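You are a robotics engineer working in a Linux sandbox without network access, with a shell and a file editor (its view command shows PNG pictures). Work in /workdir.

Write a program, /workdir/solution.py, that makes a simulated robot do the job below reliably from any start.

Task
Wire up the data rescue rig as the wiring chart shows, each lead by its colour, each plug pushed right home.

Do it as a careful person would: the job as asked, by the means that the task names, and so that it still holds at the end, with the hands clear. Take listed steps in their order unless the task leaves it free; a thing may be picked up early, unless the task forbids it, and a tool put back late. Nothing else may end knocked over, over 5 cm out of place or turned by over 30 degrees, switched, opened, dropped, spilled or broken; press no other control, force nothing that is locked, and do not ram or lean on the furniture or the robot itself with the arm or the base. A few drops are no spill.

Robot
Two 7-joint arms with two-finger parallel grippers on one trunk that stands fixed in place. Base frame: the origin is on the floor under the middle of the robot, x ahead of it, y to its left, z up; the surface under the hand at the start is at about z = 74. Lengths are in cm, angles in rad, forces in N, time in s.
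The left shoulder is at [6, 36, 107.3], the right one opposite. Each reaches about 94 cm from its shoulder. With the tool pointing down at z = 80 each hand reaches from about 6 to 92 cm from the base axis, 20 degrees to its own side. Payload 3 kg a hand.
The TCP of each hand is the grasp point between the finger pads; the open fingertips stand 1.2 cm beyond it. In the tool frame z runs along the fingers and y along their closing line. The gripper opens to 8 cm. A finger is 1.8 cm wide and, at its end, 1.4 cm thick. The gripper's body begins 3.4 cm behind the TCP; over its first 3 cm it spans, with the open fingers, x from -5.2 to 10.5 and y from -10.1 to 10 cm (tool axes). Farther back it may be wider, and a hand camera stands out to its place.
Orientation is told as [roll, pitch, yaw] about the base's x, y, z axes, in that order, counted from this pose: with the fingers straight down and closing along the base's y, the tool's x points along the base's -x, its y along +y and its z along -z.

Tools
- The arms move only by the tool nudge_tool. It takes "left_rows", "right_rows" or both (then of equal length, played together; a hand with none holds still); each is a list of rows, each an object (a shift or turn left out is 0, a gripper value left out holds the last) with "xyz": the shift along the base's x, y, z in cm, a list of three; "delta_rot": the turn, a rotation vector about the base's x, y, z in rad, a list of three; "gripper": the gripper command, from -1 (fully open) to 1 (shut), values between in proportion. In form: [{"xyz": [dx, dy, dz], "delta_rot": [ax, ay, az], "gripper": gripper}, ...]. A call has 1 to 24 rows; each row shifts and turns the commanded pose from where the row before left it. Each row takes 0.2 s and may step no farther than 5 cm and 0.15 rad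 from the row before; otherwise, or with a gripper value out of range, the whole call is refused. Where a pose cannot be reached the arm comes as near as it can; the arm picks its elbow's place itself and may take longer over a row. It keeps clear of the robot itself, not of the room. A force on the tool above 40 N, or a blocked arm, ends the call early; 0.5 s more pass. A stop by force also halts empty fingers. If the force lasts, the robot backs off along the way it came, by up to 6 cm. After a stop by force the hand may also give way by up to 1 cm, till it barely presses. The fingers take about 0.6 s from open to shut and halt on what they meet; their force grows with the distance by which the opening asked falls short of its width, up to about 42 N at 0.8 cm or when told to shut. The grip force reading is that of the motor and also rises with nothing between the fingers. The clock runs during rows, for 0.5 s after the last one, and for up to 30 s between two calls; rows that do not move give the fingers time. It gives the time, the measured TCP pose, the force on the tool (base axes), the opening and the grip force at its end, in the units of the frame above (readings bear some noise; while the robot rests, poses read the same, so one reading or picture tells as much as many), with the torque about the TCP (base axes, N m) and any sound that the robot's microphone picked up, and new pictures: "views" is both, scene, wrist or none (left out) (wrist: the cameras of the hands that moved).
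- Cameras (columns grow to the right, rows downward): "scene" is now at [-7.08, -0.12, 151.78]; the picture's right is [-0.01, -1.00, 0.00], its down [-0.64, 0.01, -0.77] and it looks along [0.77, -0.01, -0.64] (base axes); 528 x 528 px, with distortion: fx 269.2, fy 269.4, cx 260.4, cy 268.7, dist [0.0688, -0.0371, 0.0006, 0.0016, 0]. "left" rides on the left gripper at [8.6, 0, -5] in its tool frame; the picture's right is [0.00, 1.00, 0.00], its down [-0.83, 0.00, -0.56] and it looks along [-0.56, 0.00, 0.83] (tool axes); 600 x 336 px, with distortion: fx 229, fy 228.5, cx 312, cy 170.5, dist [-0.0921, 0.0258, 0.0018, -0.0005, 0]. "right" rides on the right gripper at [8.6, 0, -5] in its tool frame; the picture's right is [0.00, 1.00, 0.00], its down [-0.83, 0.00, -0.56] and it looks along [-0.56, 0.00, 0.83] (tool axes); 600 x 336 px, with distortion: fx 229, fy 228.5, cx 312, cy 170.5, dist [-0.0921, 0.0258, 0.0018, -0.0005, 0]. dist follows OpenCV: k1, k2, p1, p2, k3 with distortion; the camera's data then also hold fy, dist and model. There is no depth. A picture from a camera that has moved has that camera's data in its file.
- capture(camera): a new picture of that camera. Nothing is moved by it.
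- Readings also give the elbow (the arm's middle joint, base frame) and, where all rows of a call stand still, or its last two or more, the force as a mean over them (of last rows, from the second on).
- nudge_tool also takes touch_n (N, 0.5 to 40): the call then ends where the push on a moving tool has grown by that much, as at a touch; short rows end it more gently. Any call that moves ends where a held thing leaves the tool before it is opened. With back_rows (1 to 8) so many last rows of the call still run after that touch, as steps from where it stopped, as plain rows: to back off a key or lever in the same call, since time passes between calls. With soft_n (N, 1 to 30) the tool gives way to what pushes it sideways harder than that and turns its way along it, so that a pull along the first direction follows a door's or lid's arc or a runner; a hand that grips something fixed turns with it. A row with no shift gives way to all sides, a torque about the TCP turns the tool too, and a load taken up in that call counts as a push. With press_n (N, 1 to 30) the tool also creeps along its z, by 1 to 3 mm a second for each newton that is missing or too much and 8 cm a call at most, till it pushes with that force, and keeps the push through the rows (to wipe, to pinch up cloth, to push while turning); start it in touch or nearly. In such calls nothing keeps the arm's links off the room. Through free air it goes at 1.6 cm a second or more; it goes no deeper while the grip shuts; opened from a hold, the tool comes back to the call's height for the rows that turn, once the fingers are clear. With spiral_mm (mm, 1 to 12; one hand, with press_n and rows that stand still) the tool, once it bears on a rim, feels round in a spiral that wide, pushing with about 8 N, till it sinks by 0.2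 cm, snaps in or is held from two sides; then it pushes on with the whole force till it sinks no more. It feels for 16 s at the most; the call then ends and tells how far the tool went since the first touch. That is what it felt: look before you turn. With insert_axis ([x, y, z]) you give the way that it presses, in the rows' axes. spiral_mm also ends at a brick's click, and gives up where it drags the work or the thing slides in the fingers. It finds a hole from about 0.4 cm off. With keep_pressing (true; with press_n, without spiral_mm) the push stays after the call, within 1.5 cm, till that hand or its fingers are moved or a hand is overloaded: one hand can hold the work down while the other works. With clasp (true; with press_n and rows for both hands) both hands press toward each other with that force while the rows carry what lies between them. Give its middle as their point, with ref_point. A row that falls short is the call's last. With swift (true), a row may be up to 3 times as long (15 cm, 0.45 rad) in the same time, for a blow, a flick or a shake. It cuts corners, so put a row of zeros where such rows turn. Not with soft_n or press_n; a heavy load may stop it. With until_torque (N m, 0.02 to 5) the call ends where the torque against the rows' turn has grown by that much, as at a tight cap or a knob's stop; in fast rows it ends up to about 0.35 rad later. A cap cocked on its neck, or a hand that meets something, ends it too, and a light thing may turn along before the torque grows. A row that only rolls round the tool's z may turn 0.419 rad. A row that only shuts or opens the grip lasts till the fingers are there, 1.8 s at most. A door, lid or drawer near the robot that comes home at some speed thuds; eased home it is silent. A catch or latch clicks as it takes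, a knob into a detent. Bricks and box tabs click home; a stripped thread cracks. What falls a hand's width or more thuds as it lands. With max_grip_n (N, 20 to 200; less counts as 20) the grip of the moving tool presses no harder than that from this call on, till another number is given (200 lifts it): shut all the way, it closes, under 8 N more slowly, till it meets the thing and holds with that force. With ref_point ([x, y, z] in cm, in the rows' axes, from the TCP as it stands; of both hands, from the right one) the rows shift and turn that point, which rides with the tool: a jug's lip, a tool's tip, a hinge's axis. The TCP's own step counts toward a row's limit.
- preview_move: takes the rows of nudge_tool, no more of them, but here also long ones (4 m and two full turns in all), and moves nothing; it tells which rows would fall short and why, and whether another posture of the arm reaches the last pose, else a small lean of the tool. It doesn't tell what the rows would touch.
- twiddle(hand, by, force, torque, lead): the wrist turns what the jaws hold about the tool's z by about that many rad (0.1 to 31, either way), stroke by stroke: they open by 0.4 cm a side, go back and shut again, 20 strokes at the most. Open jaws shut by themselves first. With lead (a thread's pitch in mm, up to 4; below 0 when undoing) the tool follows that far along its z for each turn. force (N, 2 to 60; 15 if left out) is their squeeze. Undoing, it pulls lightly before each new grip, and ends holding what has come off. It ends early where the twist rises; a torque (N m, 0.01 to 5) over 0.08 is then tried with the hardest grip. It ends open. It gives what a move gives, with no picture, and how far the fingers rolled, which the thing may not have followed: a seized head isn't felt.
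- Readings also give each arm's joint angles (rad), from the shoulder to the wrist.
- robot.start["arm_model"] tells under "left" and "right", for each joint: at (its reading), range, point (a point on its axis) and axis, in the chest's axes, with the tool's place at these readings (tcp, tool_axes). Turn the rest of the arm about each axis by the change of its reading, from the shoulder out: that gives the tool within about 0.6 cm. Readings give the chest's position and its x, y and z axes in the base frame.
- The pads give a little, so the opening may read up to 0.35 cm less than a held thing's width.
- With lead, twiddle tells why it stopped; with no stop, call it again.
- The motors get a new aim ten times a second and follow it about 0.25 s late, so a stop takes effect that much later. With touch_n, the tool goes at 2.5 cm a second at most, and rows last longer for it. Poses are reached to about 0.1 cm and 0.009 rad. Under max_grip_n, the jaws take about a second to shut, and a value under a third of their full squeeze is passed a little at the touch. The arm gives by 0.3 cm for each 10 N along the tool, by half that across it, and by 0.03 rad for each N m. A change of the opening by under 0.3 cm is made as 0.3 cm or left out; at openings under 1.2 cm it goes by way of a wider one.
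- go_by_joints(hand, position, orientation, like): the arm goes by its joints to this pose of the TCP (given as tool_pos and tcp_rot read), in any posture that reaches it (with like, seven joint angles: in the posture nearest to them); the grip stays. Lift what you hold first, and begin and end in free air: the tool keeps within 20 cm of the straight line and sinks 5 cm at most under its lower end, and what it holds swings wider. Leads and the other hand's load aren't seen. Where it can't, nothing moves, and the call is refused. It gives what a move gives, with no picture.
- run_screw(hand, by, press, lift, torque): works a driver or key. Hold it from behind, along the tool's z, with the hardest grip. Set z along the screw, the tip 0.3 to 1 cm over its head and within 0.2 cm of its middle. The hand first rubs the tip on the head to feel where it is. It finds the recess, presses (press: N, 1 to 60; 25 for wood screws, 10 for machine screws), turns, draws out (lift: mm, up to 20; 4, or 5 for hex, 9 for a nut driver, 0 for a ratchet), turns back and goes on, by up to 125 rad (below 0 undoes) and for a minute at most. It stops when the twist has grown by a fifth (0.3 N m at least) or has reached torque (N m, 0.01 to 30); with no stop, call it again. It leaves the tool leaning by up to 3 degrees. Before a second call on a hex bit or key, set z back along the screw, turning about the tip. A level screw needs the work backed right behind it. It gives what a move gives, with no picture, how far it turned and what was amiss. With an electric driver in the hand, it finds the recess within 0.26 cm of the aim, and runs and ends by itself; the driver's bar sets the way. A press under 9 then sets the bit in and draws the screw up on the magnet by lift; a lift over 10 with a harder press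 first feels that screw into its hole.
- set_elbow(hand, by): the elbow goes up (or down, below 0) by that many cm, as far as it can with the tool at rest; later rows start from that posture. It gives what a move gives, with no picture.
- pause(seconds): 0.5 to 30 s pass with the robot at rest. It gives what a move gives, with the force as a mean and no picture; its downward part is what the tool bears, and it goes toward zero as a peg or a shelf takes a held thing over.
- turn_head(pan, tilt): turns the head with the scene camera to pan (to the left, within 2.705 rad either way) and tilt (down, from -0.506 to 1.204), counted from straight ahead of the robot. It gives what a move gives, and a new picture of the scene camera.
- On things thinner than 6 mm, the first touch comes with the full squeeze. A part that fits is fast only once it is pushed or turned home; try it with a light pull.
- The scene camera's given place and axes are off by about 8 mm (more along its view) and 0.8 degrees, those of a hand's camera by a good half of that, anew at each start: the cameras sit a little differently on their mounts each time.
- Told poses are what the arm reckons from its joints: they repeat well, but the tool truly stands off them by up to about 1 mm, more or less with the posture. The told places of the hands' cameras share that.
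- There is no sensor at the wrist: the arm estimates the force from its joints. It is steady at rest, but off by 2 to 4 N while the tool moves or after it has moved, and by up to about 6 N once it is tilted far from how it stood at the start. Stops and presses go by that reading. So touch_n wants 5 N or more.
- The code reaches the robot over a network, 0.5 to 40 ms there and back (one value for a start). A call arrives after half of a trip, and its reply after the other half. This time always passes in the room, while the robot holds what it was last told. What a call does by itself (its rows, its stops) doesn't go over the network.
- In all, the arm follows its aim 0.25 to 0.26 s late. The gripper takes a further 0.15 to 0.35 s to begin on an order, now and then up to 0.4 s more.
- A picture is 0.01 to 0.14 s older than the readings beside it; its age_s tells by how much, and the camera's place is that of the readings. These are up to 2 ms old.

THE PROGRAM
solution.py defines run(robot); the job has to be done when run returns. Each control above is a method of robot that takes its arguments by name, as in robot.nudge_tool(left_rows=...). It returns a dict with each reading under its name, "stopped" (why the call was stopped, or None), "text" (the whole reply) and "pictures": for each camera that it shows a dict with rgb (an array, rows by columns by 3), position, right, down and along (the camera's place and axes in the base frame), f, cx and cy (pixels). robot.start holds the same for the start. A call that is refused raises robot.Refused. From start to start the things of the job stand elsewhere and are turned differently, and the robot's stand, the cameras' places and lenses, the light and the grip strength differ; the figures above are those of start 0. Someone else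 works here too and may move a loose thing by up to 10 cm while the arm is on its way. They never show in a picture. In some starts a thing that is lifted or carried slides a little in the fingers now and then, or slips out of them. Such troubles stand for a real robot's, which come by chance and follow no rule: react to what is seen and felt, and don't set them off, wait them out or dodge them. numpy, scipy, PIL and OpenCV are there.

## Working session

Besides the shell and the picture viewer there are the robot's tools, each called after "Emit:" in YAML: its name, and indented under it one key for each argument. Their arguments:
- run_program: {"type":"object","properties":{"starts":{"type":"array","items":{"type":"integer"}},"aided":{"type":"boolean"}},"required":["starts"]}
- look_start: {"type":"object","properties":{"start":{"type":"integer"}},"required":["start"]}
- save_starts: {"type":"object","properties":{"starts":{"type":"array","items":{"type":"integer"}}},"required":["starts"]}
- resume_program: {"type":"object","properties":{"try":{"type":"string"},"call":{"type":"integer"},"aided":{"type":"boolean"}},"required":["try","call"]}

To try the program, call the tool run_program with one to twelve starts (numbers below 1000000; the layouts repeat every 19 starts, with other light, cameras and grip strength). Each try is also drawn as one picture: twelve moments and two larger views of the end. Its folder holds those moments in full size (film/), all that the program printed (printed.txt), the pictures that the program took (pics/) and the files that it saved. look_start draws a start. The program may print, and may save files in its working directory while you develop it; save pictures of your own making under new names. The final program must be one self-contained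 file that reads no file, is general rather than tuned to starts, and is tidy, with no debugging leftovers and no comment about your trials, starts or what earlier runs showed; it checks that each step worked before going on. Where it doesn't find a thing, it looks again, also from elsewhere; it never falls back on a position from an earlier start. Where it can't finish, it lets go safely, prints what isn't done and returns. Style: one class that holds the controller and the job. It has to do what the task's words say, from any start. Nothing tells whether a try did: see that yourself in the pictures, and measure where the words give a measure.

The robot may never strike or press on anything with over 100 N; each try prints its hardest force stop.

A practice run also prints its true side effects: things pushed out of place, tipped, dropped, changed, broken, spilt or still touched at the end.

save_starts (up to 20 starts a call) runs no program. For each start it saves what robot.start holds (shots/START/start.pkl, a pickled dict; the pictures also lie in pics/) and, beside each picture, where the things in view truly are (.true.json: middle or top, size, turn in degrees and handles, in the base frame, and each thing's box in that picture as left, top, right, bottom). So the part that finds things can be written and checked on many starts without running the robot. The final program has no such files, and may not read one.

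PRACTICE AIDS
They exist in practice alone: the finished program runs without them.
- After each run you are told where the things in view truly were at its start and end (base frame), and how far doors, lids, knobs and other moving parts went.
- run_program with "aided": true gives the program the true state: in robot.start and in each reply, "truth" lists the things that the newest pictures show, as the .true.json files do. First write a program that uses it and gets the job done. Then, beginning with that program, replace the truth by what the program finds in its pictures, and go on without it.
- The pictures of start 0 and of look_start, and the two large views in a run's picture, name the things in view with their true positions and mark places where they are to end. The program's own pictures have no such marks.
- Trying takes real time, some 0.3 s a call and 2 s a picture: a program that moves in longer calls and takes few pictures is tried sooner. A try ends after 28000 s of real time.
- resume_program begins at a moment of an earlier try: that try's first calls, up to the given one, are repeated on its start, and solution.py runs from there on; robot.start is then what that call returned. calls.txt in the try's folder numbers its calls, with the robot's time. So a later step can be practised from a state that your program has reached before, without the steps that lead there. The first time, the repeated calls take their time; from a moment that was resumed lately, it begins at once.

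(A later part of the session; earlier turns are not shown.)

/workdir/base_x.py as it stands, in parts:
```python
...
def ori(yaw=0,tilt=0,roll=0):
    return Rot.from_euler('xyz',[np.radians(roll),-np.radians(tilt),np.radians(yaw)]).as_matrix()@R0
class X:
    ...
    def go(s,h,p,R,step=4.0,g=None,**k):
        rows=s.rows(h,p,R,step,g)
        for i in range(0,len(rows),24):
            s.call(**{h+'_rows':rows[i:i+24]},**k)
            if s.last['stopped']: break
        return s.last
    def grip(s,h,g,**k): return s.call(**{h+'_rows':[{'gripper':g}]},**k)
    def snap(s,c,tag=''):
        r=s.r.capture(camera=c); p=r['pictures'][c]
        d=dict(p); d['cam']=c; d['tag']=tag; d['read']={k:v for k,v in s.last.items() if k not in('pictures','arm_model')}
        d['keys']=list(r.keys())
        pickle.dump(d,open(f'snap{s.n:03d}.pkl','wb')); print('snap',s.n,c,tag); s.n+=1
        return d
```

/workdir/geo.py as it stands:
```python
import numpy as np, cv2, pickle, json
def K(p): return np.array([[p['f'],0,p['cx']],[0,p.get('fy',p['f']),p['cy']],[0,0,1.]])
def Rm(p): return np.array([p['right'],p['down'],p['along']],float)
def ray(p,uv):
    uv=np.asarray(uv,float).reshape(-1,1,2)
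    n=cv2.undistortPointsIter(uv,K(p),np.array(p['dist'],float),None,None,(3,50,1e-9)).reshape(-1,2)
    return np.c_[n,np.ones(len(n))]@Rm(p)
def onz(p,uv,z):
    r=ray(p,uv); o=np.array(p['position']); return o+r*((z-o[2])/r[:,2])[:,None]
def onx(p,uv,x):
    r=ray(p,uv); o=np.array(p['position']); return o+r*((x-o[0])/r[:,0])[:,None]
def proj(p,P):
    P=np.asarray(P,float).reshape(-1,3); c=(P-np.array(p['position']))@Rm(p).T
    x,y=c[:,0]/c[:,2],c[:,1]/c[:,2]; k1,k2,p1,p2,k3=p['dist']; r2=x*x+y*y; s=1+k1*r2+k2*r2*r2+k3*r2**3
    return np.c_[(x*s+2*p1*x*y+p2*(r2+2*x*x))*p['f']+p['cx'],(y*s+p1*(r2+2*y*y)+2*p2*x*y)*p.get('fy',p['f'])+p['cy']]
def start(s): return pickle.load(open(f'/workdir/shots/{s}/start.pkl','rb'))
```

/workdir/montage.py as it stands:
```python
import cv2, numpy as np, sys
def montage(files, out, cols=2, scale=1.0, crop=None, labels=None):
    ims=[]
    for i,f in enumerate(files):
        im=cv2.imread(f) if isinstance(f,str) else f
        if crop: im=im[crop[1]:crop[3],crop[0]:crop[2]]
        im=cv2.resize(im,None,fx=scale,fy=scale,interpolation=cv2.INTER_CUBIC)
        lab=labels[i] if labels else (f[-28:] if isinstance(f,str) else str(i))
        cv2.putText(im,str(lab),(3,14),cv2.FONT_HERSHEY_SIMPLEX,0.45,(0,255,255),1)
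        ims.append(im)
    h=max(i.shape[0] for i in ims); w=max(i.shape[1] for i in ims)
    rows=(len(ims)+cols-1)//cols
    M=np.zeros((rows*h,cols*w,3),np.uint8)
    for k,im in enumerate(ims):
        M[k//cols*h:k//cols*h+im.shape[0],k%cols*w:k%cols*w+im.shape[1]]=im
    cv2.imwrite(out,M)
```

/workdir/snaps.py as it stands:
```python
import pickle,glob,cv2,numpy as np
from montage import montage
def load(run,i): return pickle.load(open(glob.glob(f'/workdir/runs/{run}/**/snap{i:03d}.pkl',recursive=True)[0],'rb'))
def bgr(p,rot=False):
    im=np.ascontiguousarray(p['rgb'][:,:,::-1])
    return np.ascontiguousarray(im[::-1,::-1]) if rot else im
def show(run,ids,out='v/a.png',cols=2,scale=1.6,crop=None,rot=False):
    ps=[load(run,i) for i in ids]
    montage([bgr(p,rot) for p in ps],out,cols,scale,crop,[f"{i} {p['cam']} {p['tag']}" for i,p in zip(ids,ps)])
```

View /workdir/v/a.png

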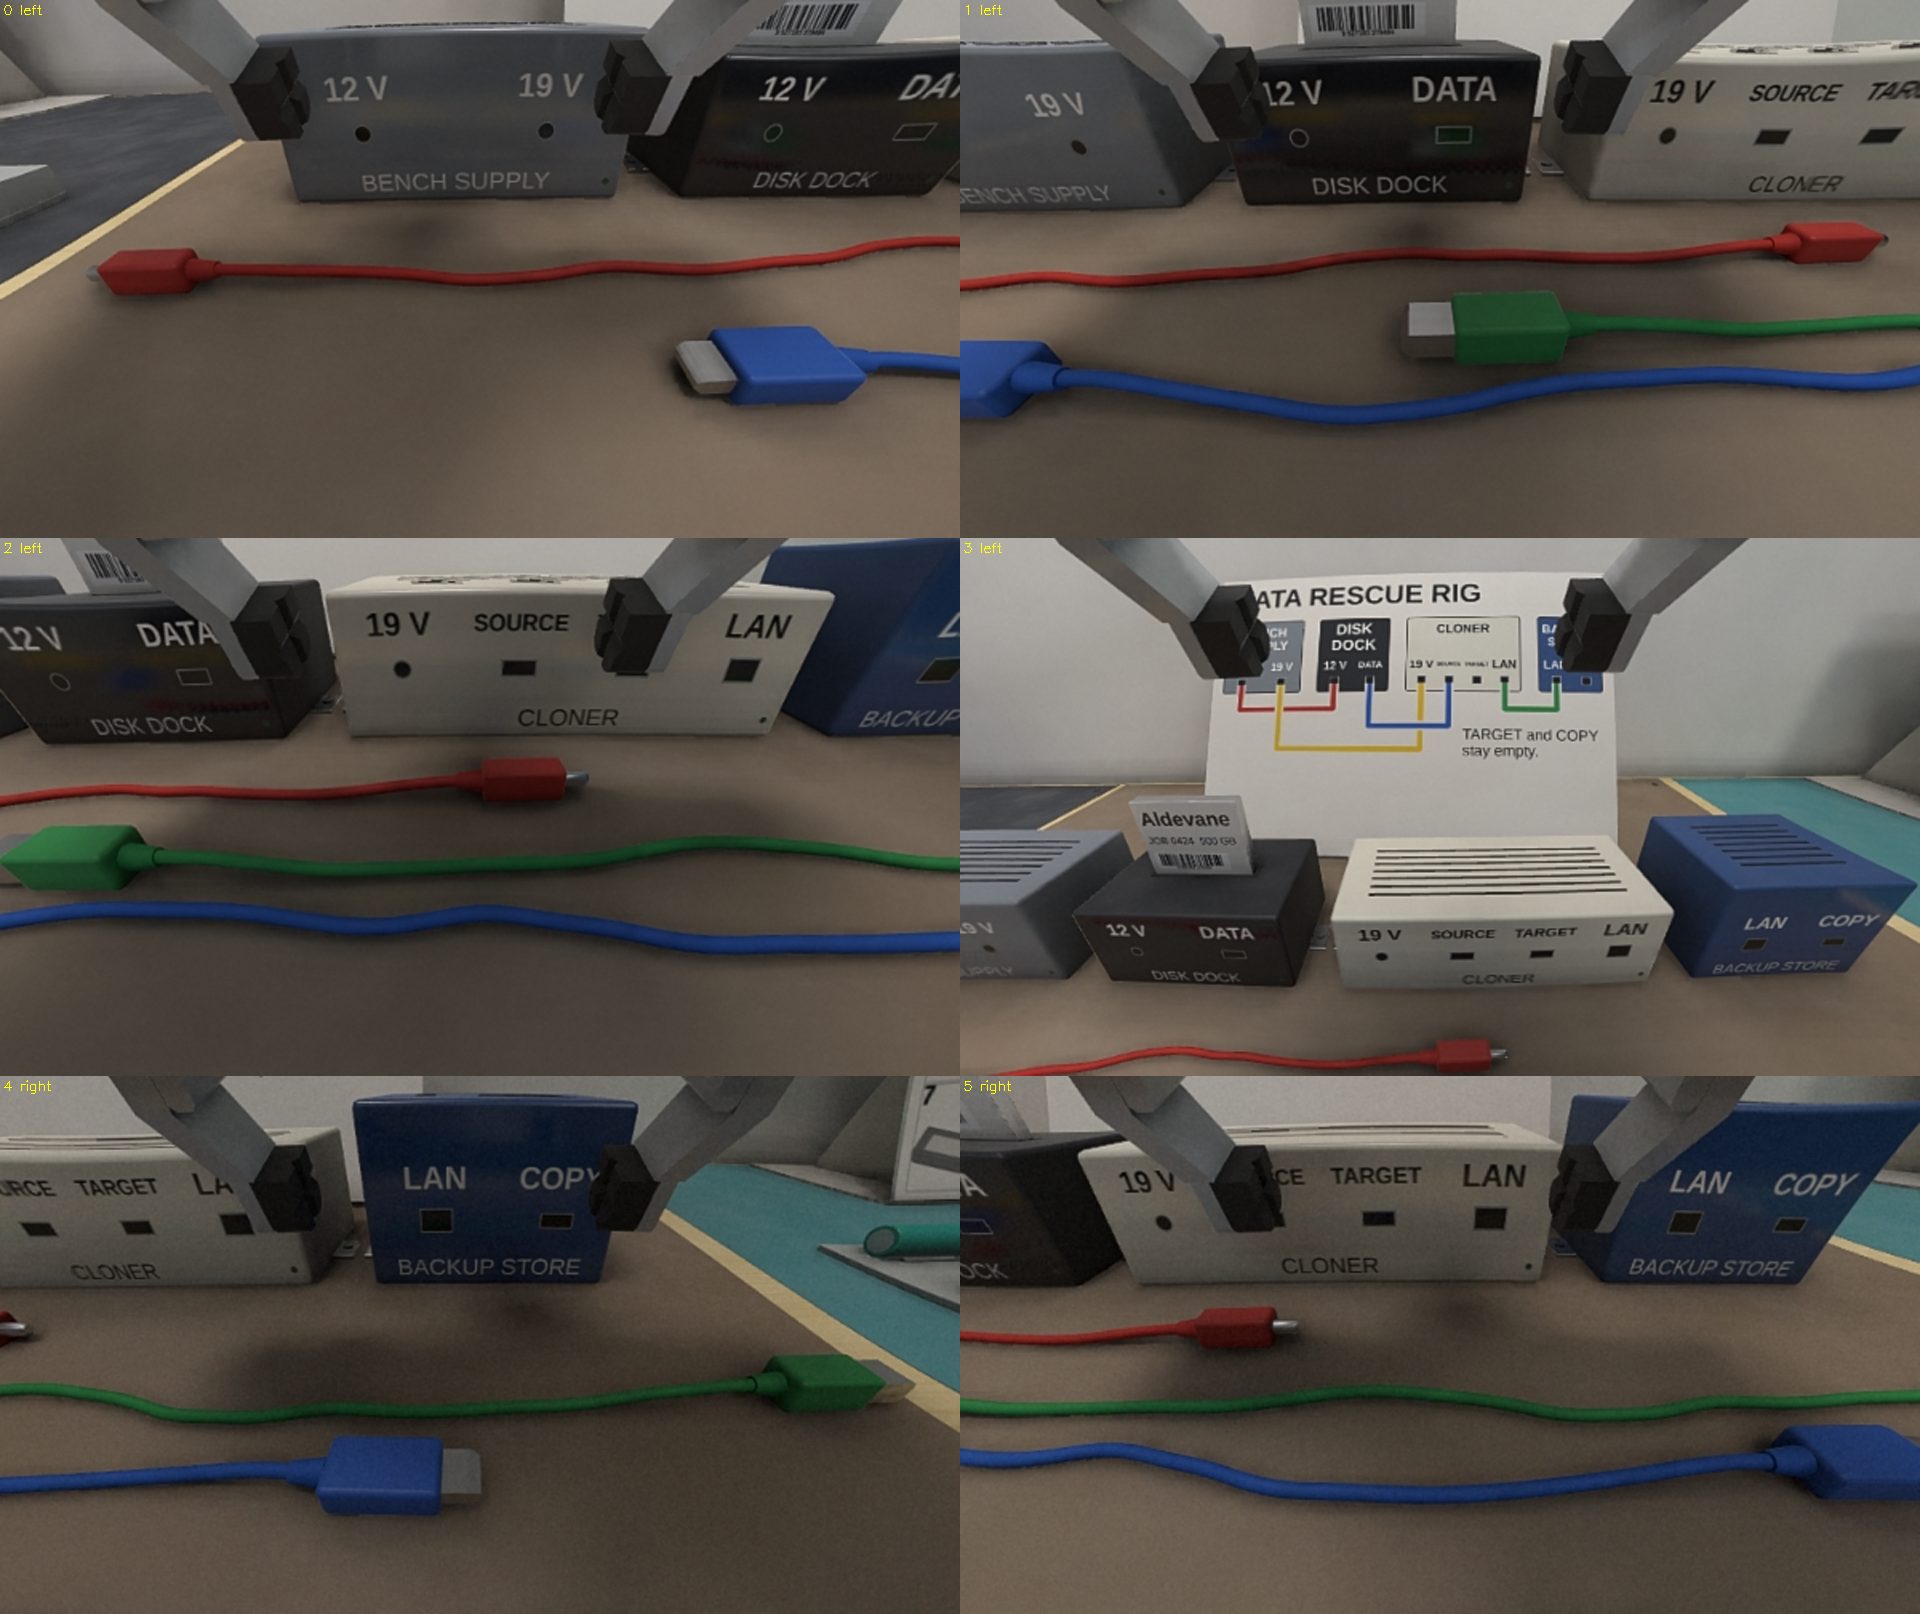

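View /workdir/v/b.png

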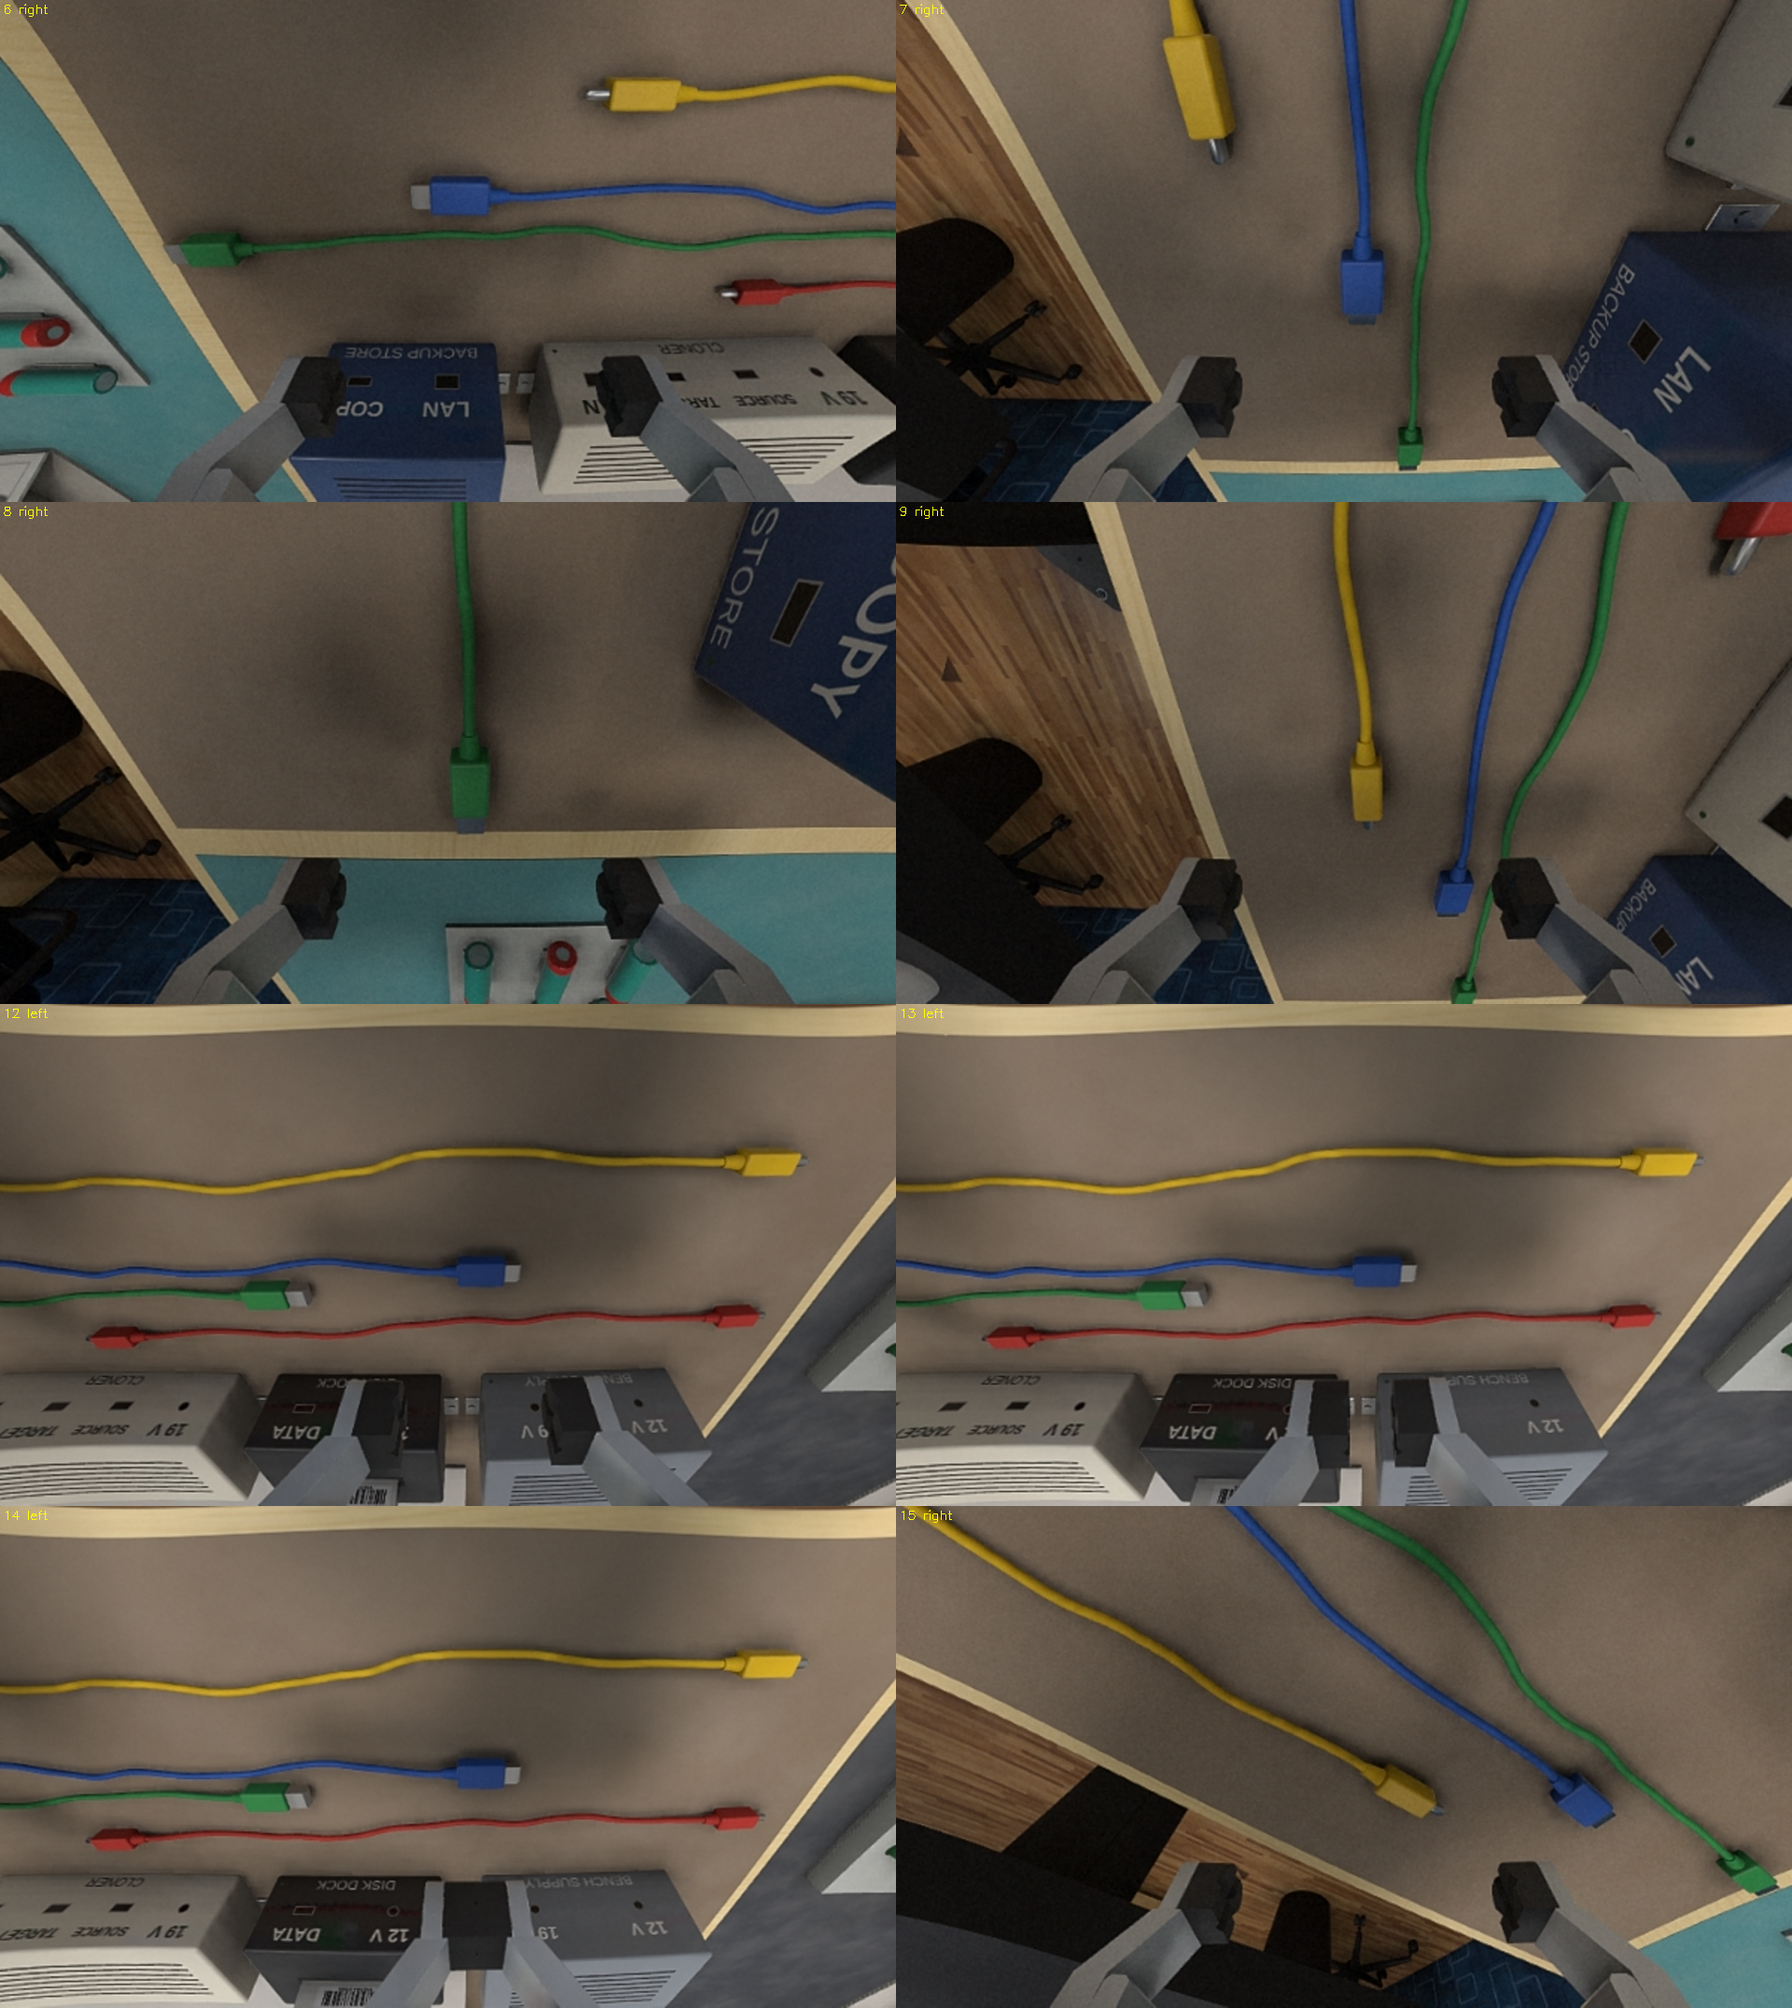

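```bash
cd /workdir; cat > body.py <<'EOF'
def run(robot):
    x=X(robot)
    x.go('right',[45,-35,100],ori())
    for (p,o) in [([55,26.5,80],(0,15)),([59,26.5,79],(0,15)),([56,24,82],(35,15)),([56,26,82],(-35,15)),([58,26,86],(0,-5)),([55,18,84],(0,30)),([58,8,79],(0,15)),([56,8,82],(30,10)),([56,6,82],(-30,10)),([58,-4,79],(0,15)),([52,0,88],(0,20)),([55,-5,84],(0,15,20)),([55,-5,84],(0,15,-20))]:
        x.go('left',p,ori(*o)); x.snap('left',str(o))
    x.go('left',[50,35,90],ori())
    for (p,o) in [([55,-27,81],(0,15)),([59,-27,79],(0,15)),([56,-24,83],(35,15)),([56,-24,83],(-35,15)),([58,-24,86],(0,-5)),([55,-18,84],(0,30)),([58,-12,79],(0,15)),([56,-8,82],(30,10)),([56,-8,82],(-30,10)),([58,3,79],(0,15)),([52,0,88],(0,20)),([55,-5,84],(0,15,20)),([55,-5,84],(0,15,-20))]:
        x.go('right',p,ori(*o)); x.snap('right',str(o))
    x.go('right',[48,-8,90],ori(0,0))
    x.go('right',[48,-5,90],ori(90,0))
    x.go('right',[48,-5,88],ori(90,45))
    x.go('left',[48,18,86],ori()); x.snap('right','side')
    x.grip('left',0.6);
    x.go('left',[48,12,86],ori(90)); x.snap('right','back')
    x.go('left',[48,12,86],ori(0));x.go('left',[48,12,86],ori(-90)); x.snap('right','front')
    x.go('left',[48,18,90],ori(0)); x.snap('right','side')
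    x.go('left',[48,18,82],ori(0)); x.snap('right','side')
    x.snap('scene')
    print(x.last['text'])
EOF
cat base_x.py body.py > solution.py
```

```text
(no output)
```

Emit:
run_program:
  starts: [0]

```text
start 0: the program ran to its end; ended at 68 s after 70 calls; force stops 0; side effects: none; picture: runs/003_start0/film.png
truly, at the start (base frame, cm): red lead middle [58.3, 14.7, 74.3]; red plug middle [57.6, 36.7, 74.6], turned 2.0 degrees; red plug middle [59.1, -7.3, 74.6], turned -178.0 degrees; yellow lead middle [47.4, 7.7, 74.3]; yellow plug middle [46.6, 33.2, 74.6], turned 2.0 degrees; yellow plug middle [48.3, -17.8, 74.6], turned -178.0 degrees; blue lead middle [53.2, -3.2, 74.2]; blue plug middle [53.5, 18.8, 74.5], turned -1.0 degrees; blue plug middle [53.0, -25.2, 74.5], turned 179.0 degrees; green lead middle [55.4, -16.5, 74.3]; green plug middle [55.1, 5.7, 74.6], turned 1.0 degrees; green plug middle [55.8, -38.7, 74.6], turned -179.0 degrees; cleaning pen middle [59.9, 49.7, 80.3], turned -90.0 degrees; screen cleaner middle [53.3, 49.7, 79.6], turned -90.0 degrees; swab tube middle [56.6, 56.3, 79.7], turned -90.0 degrees; soft brush middle [50.0, 56.3, 79.9], turned -90.0 degrees
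truly, at the end (base frame, cm): red lead middle [58.3, 14.7, 74.3]; red plug middle [57.6, 36.7, 74.6], turned 2.0 degrees; red plug middle [59.1, -7.3, 74.6], turned -178.0 degrees; yellow lead middle [47.4, 7.7, 74.3]; yellow plug middle [46.6, 33.2, 74.6], turned 2.0 degrees; yellow plug middle [48.3, -17.8, 74.6], turned -178.0 degrees; blue lead middle [53.2, -3.2, 74.2]; blue plug middle [53.5, 18.8, 74.5], turned -1.0 degrees; blue plug middle [53.0, -25.2, 74.5], turned 179.0 degrees; green lead middle [55.4, -16.5, 74.3]; green plug middle [55.1, 5.7, 74.6], turned 1.0 degrees; green plug middle [55.8, -38.7, 74.6], turned -179.0 degrees; screen cleaner middle [53.3, 49.7, 79.6], turned -90.0 degrees; cleaning pen middle [59.9, 49.7, 80.3], turned -90.0 degrees; soft brush middle [50.0, 56.3, 79.9], turned -90.0 degrees; wiring chart middle [87.6, -3.7, 87.3], turned -94.0 degrees
1.2, 0.5, -0.4] T [-0.1, 0.19, -0.05] 8.0 0.1 None
snap 22 right (0, 15)
41.8 right [52.01, -0.09, 88.04] [0.005, -0.349, 0.002] F [1.3, 0.5, 1.3] T [-0.07, 0.28, -0.02] 8.0 0.0 None
snap 23 right (0, 20)
43.7 right [54.98, -4.84, 83.92] [0.342, -0.26, -0.001] F [0.7, -1.4, 0.5] T [-0.07, 0.27, 0.01] 8.0 0.1 None
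snap 24 right (0, 15, 20)
45.2 right [55.01, -4.99, 84.08] [-0.347, -0.262, -0.004] F [0.6, 0.8, 0.2] T [-0.18, -0.06, -0.1] 8.0 0.1 None
snap 25 right (0, 15, -20)
47.3 right [48.06, -8.14, 89.99] [0.0, -0.002, 0.003] F [-0.8, 0.8, -0.2] T [-0.11, -0.04, -0.13] 8.0 0.1 None
50.2 right [47.86, -5.01, 89.97] [0.002, 0.004, 1.572] F [1.0, -1.6, 0.9] T [0.15, 0.13, -0.14] 8.0 0.0 None
52.0 right [48.07, -4.96, 87.98] [-0.004, -0.787, 1.571] F [2.5, -0.6, -0.4] T [0.18, 0.53, 0.3] 8.0 0.1 None
53.5 left [47.96, 18.06, 86.01] [0.007, 0.005, -0.004] F [-2.2, 0.4, -2.6] T [-0.05, 0.1, -0.04] 8.0 0.1 None
snap 26 right side
55.3 left [47.96, 18.07, 86.01] [0.005, 0.004, -0.004] F [-2.3, 0.1, -2.3] T [-0.15, -0.09, -0.02] 1.64 0.0 None
58.3 left [48.01, 11.89, 86.0] [-0.002, 0.0, 1.578] F [-2.0, 1.1, -0.6] T [-0.07, 0.15, -0.13] 1.64 0.1 None
snap 27 right back
61.3 left [47.99, 12.09, 86.03] [0.002, -0.004, -0.009] F [-0.9, 0.2, -0.2] T [-0.13, 0.23, -0.17] 1.64 0.1 None
64.2 left [47.98, 11.96, 86.04] [0.002, -0.002, -1.571] F [-2.0, -0.8, -1.0] T [0.08, -0.24, -0.3] 1.64 0.1 None
snap 28 right front
67.1 left [47.96, 17.91, 89.94] [-0.003, 0.004, 0.007] F [-2.9, -0.2, -1.3] T [-0.13, -0.3, -0.2] 1.64 0.0 None
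snap 29 right side
68.0 left [48.01, 18.03, 82.04] [0.0, 0.0, -0.003] F [-2.3, 1.3, -0.4] T [-0.26, -0.05, 0.03] 1.64 0.0 None
snap 30 right side
snap 31 scene 
time: 68.0
left_tool_pos: [48.01, 18.03, 82.04]
left_tcp_rot: [0.0, 0.0, -0.003]
left_wrist_force: [-2.3, 1.3, -0.4]
left_torque: [-0.26, -0.05, 0.03]
left_grip_width: 1.64
left_grasp_force: 0.0
left_joint angles: [0.25, 0.253, 0.138, 2.534, -0.098, 0.358, 0.471]
left_elbow: [21.09, 31.01, 135.8]
right_tool_pos: [47.98, -4.99, 88.01]
right_tcp_rot: [-0.002, -0.787, 1.571]
right_wrist_force: [2.1, -0.2, 2.0]
right_torque: [-0.04, 0.55, 0.24]
right_grip_width: 8.0
right_grasp_force: 0.0
right_joint angles: [0.182, 0.241, 0.354, 2.396, 1.454, 0.588, -2.356]
right_elbow: [20.3, -30.49, 136.09]
left joints allow a turn about the tool's z of: [4.887, -2.443]
chest position: [-0.05, -0.0, 107.3]
chest axes: [[1.0, 0.0, 0.0003], [0.0, 1.0, 0.0], [-0.0003, 0.0, 1.0]]
head pan, tilt: [-0.012, 0.696]
```

```bash
cd /workdir; python3 -c "
from snaps import *
show('003_start0',[26,27,28,29,30,31],rot=True)
"
```

```text
(no output)
```

View /workdir/v/a.png

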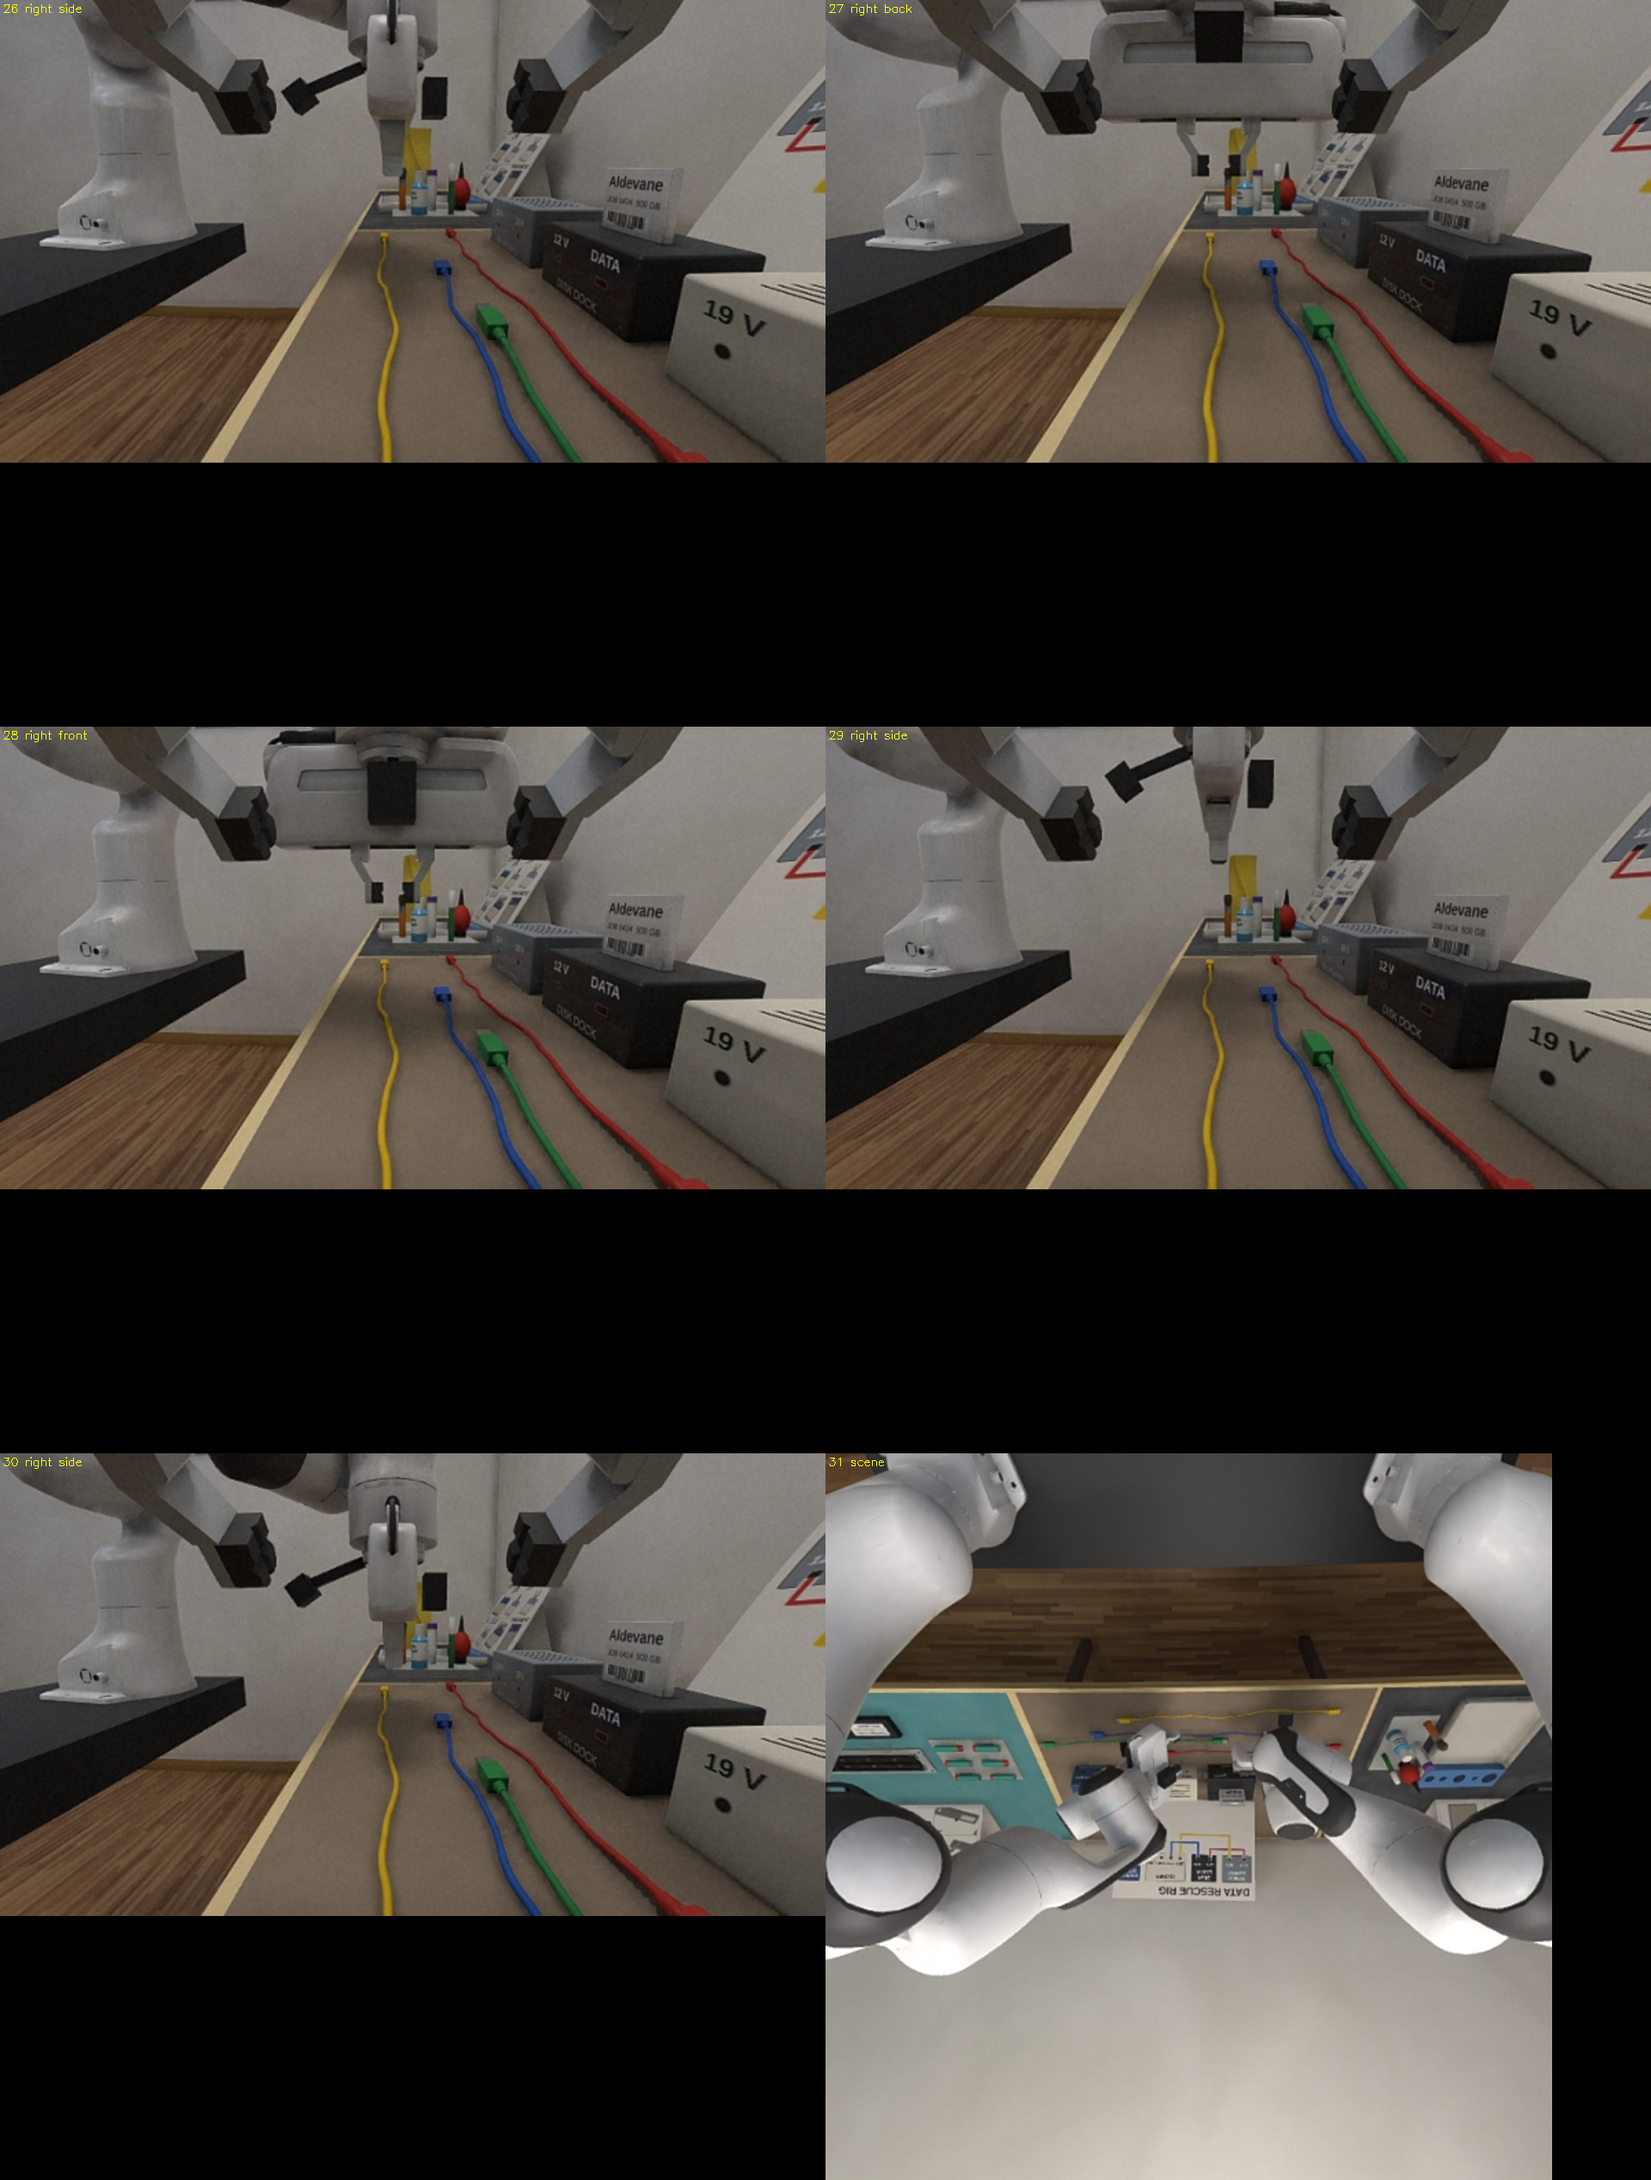

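```bash
cd /workdir; cat > rect.py <<'EOF'
from geo import *
from snaps import *
def rectify(p,origin,ex,ey,nx,ny,res):
    gx,gy=np.meshgrid(np.arange(nx)*res,np.arange(ny)*res)
    P=np.array(origin)+gx[...,None]*np.array(ex)+gy[...,None]*np.array(ey)
    uv=proj(p,P.reshape(-1,3)).reshape(ny,nx,2).astype(np.float32)
    return cv2.remap(bgr(p),uv[...,0],uv[...,1],cv2.INTER_CUBIC)
def grid(im,res,step=1.0,x0=0,y0=0,sx=1,sy=1):
    im=im.copy()
    for k in range(int(im.shape[1]*res/step)+1):
        u=int(round(k*step/res)); im[:,min(u,im.shape[1]-1)]=im[:,min(u,im.shape[1]-1)]*0.6+np.array([0,100,100]); cv2.putText(im,'%g'%(x0+sx*k*step),(u+1,10),0,0.35,(0,255,255))
    for k in range(int(im.shape[0]*res/step)+1):
        u=int(round(k*step/res)); im[min(u,im.shape[0]-1)]=im[min(u,im.shape[0]-1)]*0.6+np.array([0,100,100]); cv2.putText(im,'%g'%(y0+sy*k*step),(1,u+10),0,0.35,(0,255,255))
    return im
EOF
python3 -c "
from rect import *
ims=[]
for i in (26,29,27,28):
    p=load('003_start0',i); t=np.array(p['read']['left_tool_pos'])
    im=rectify(p,t+[-12,0,12],[1,0,0],[0,0,-1],960,600,0.025); ims.append(grid(np.clip(im*1.5,0,255).astype(np.uint8),0.025,1,-12,12,1,-1))
montage(ims,'v/a.png',2)
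ims=[]
for i in (1,6,9,19,14):
    p=load('003_start0',i); t=np.array(p['read'][p['cam']+'_tool_pos']); y=round(t[1])
    im=rectify(p,[64,y+12,82],[0,-1,0],[0,0,-1],1200,450,0.02); ims.append(grid(np.clip(im*1.5,0,255).astype(np.uint8),0.02,1,y+12,82,-1,-1))
montage(ims,'v/b.png',1)
"
```

```text
(no output)
```

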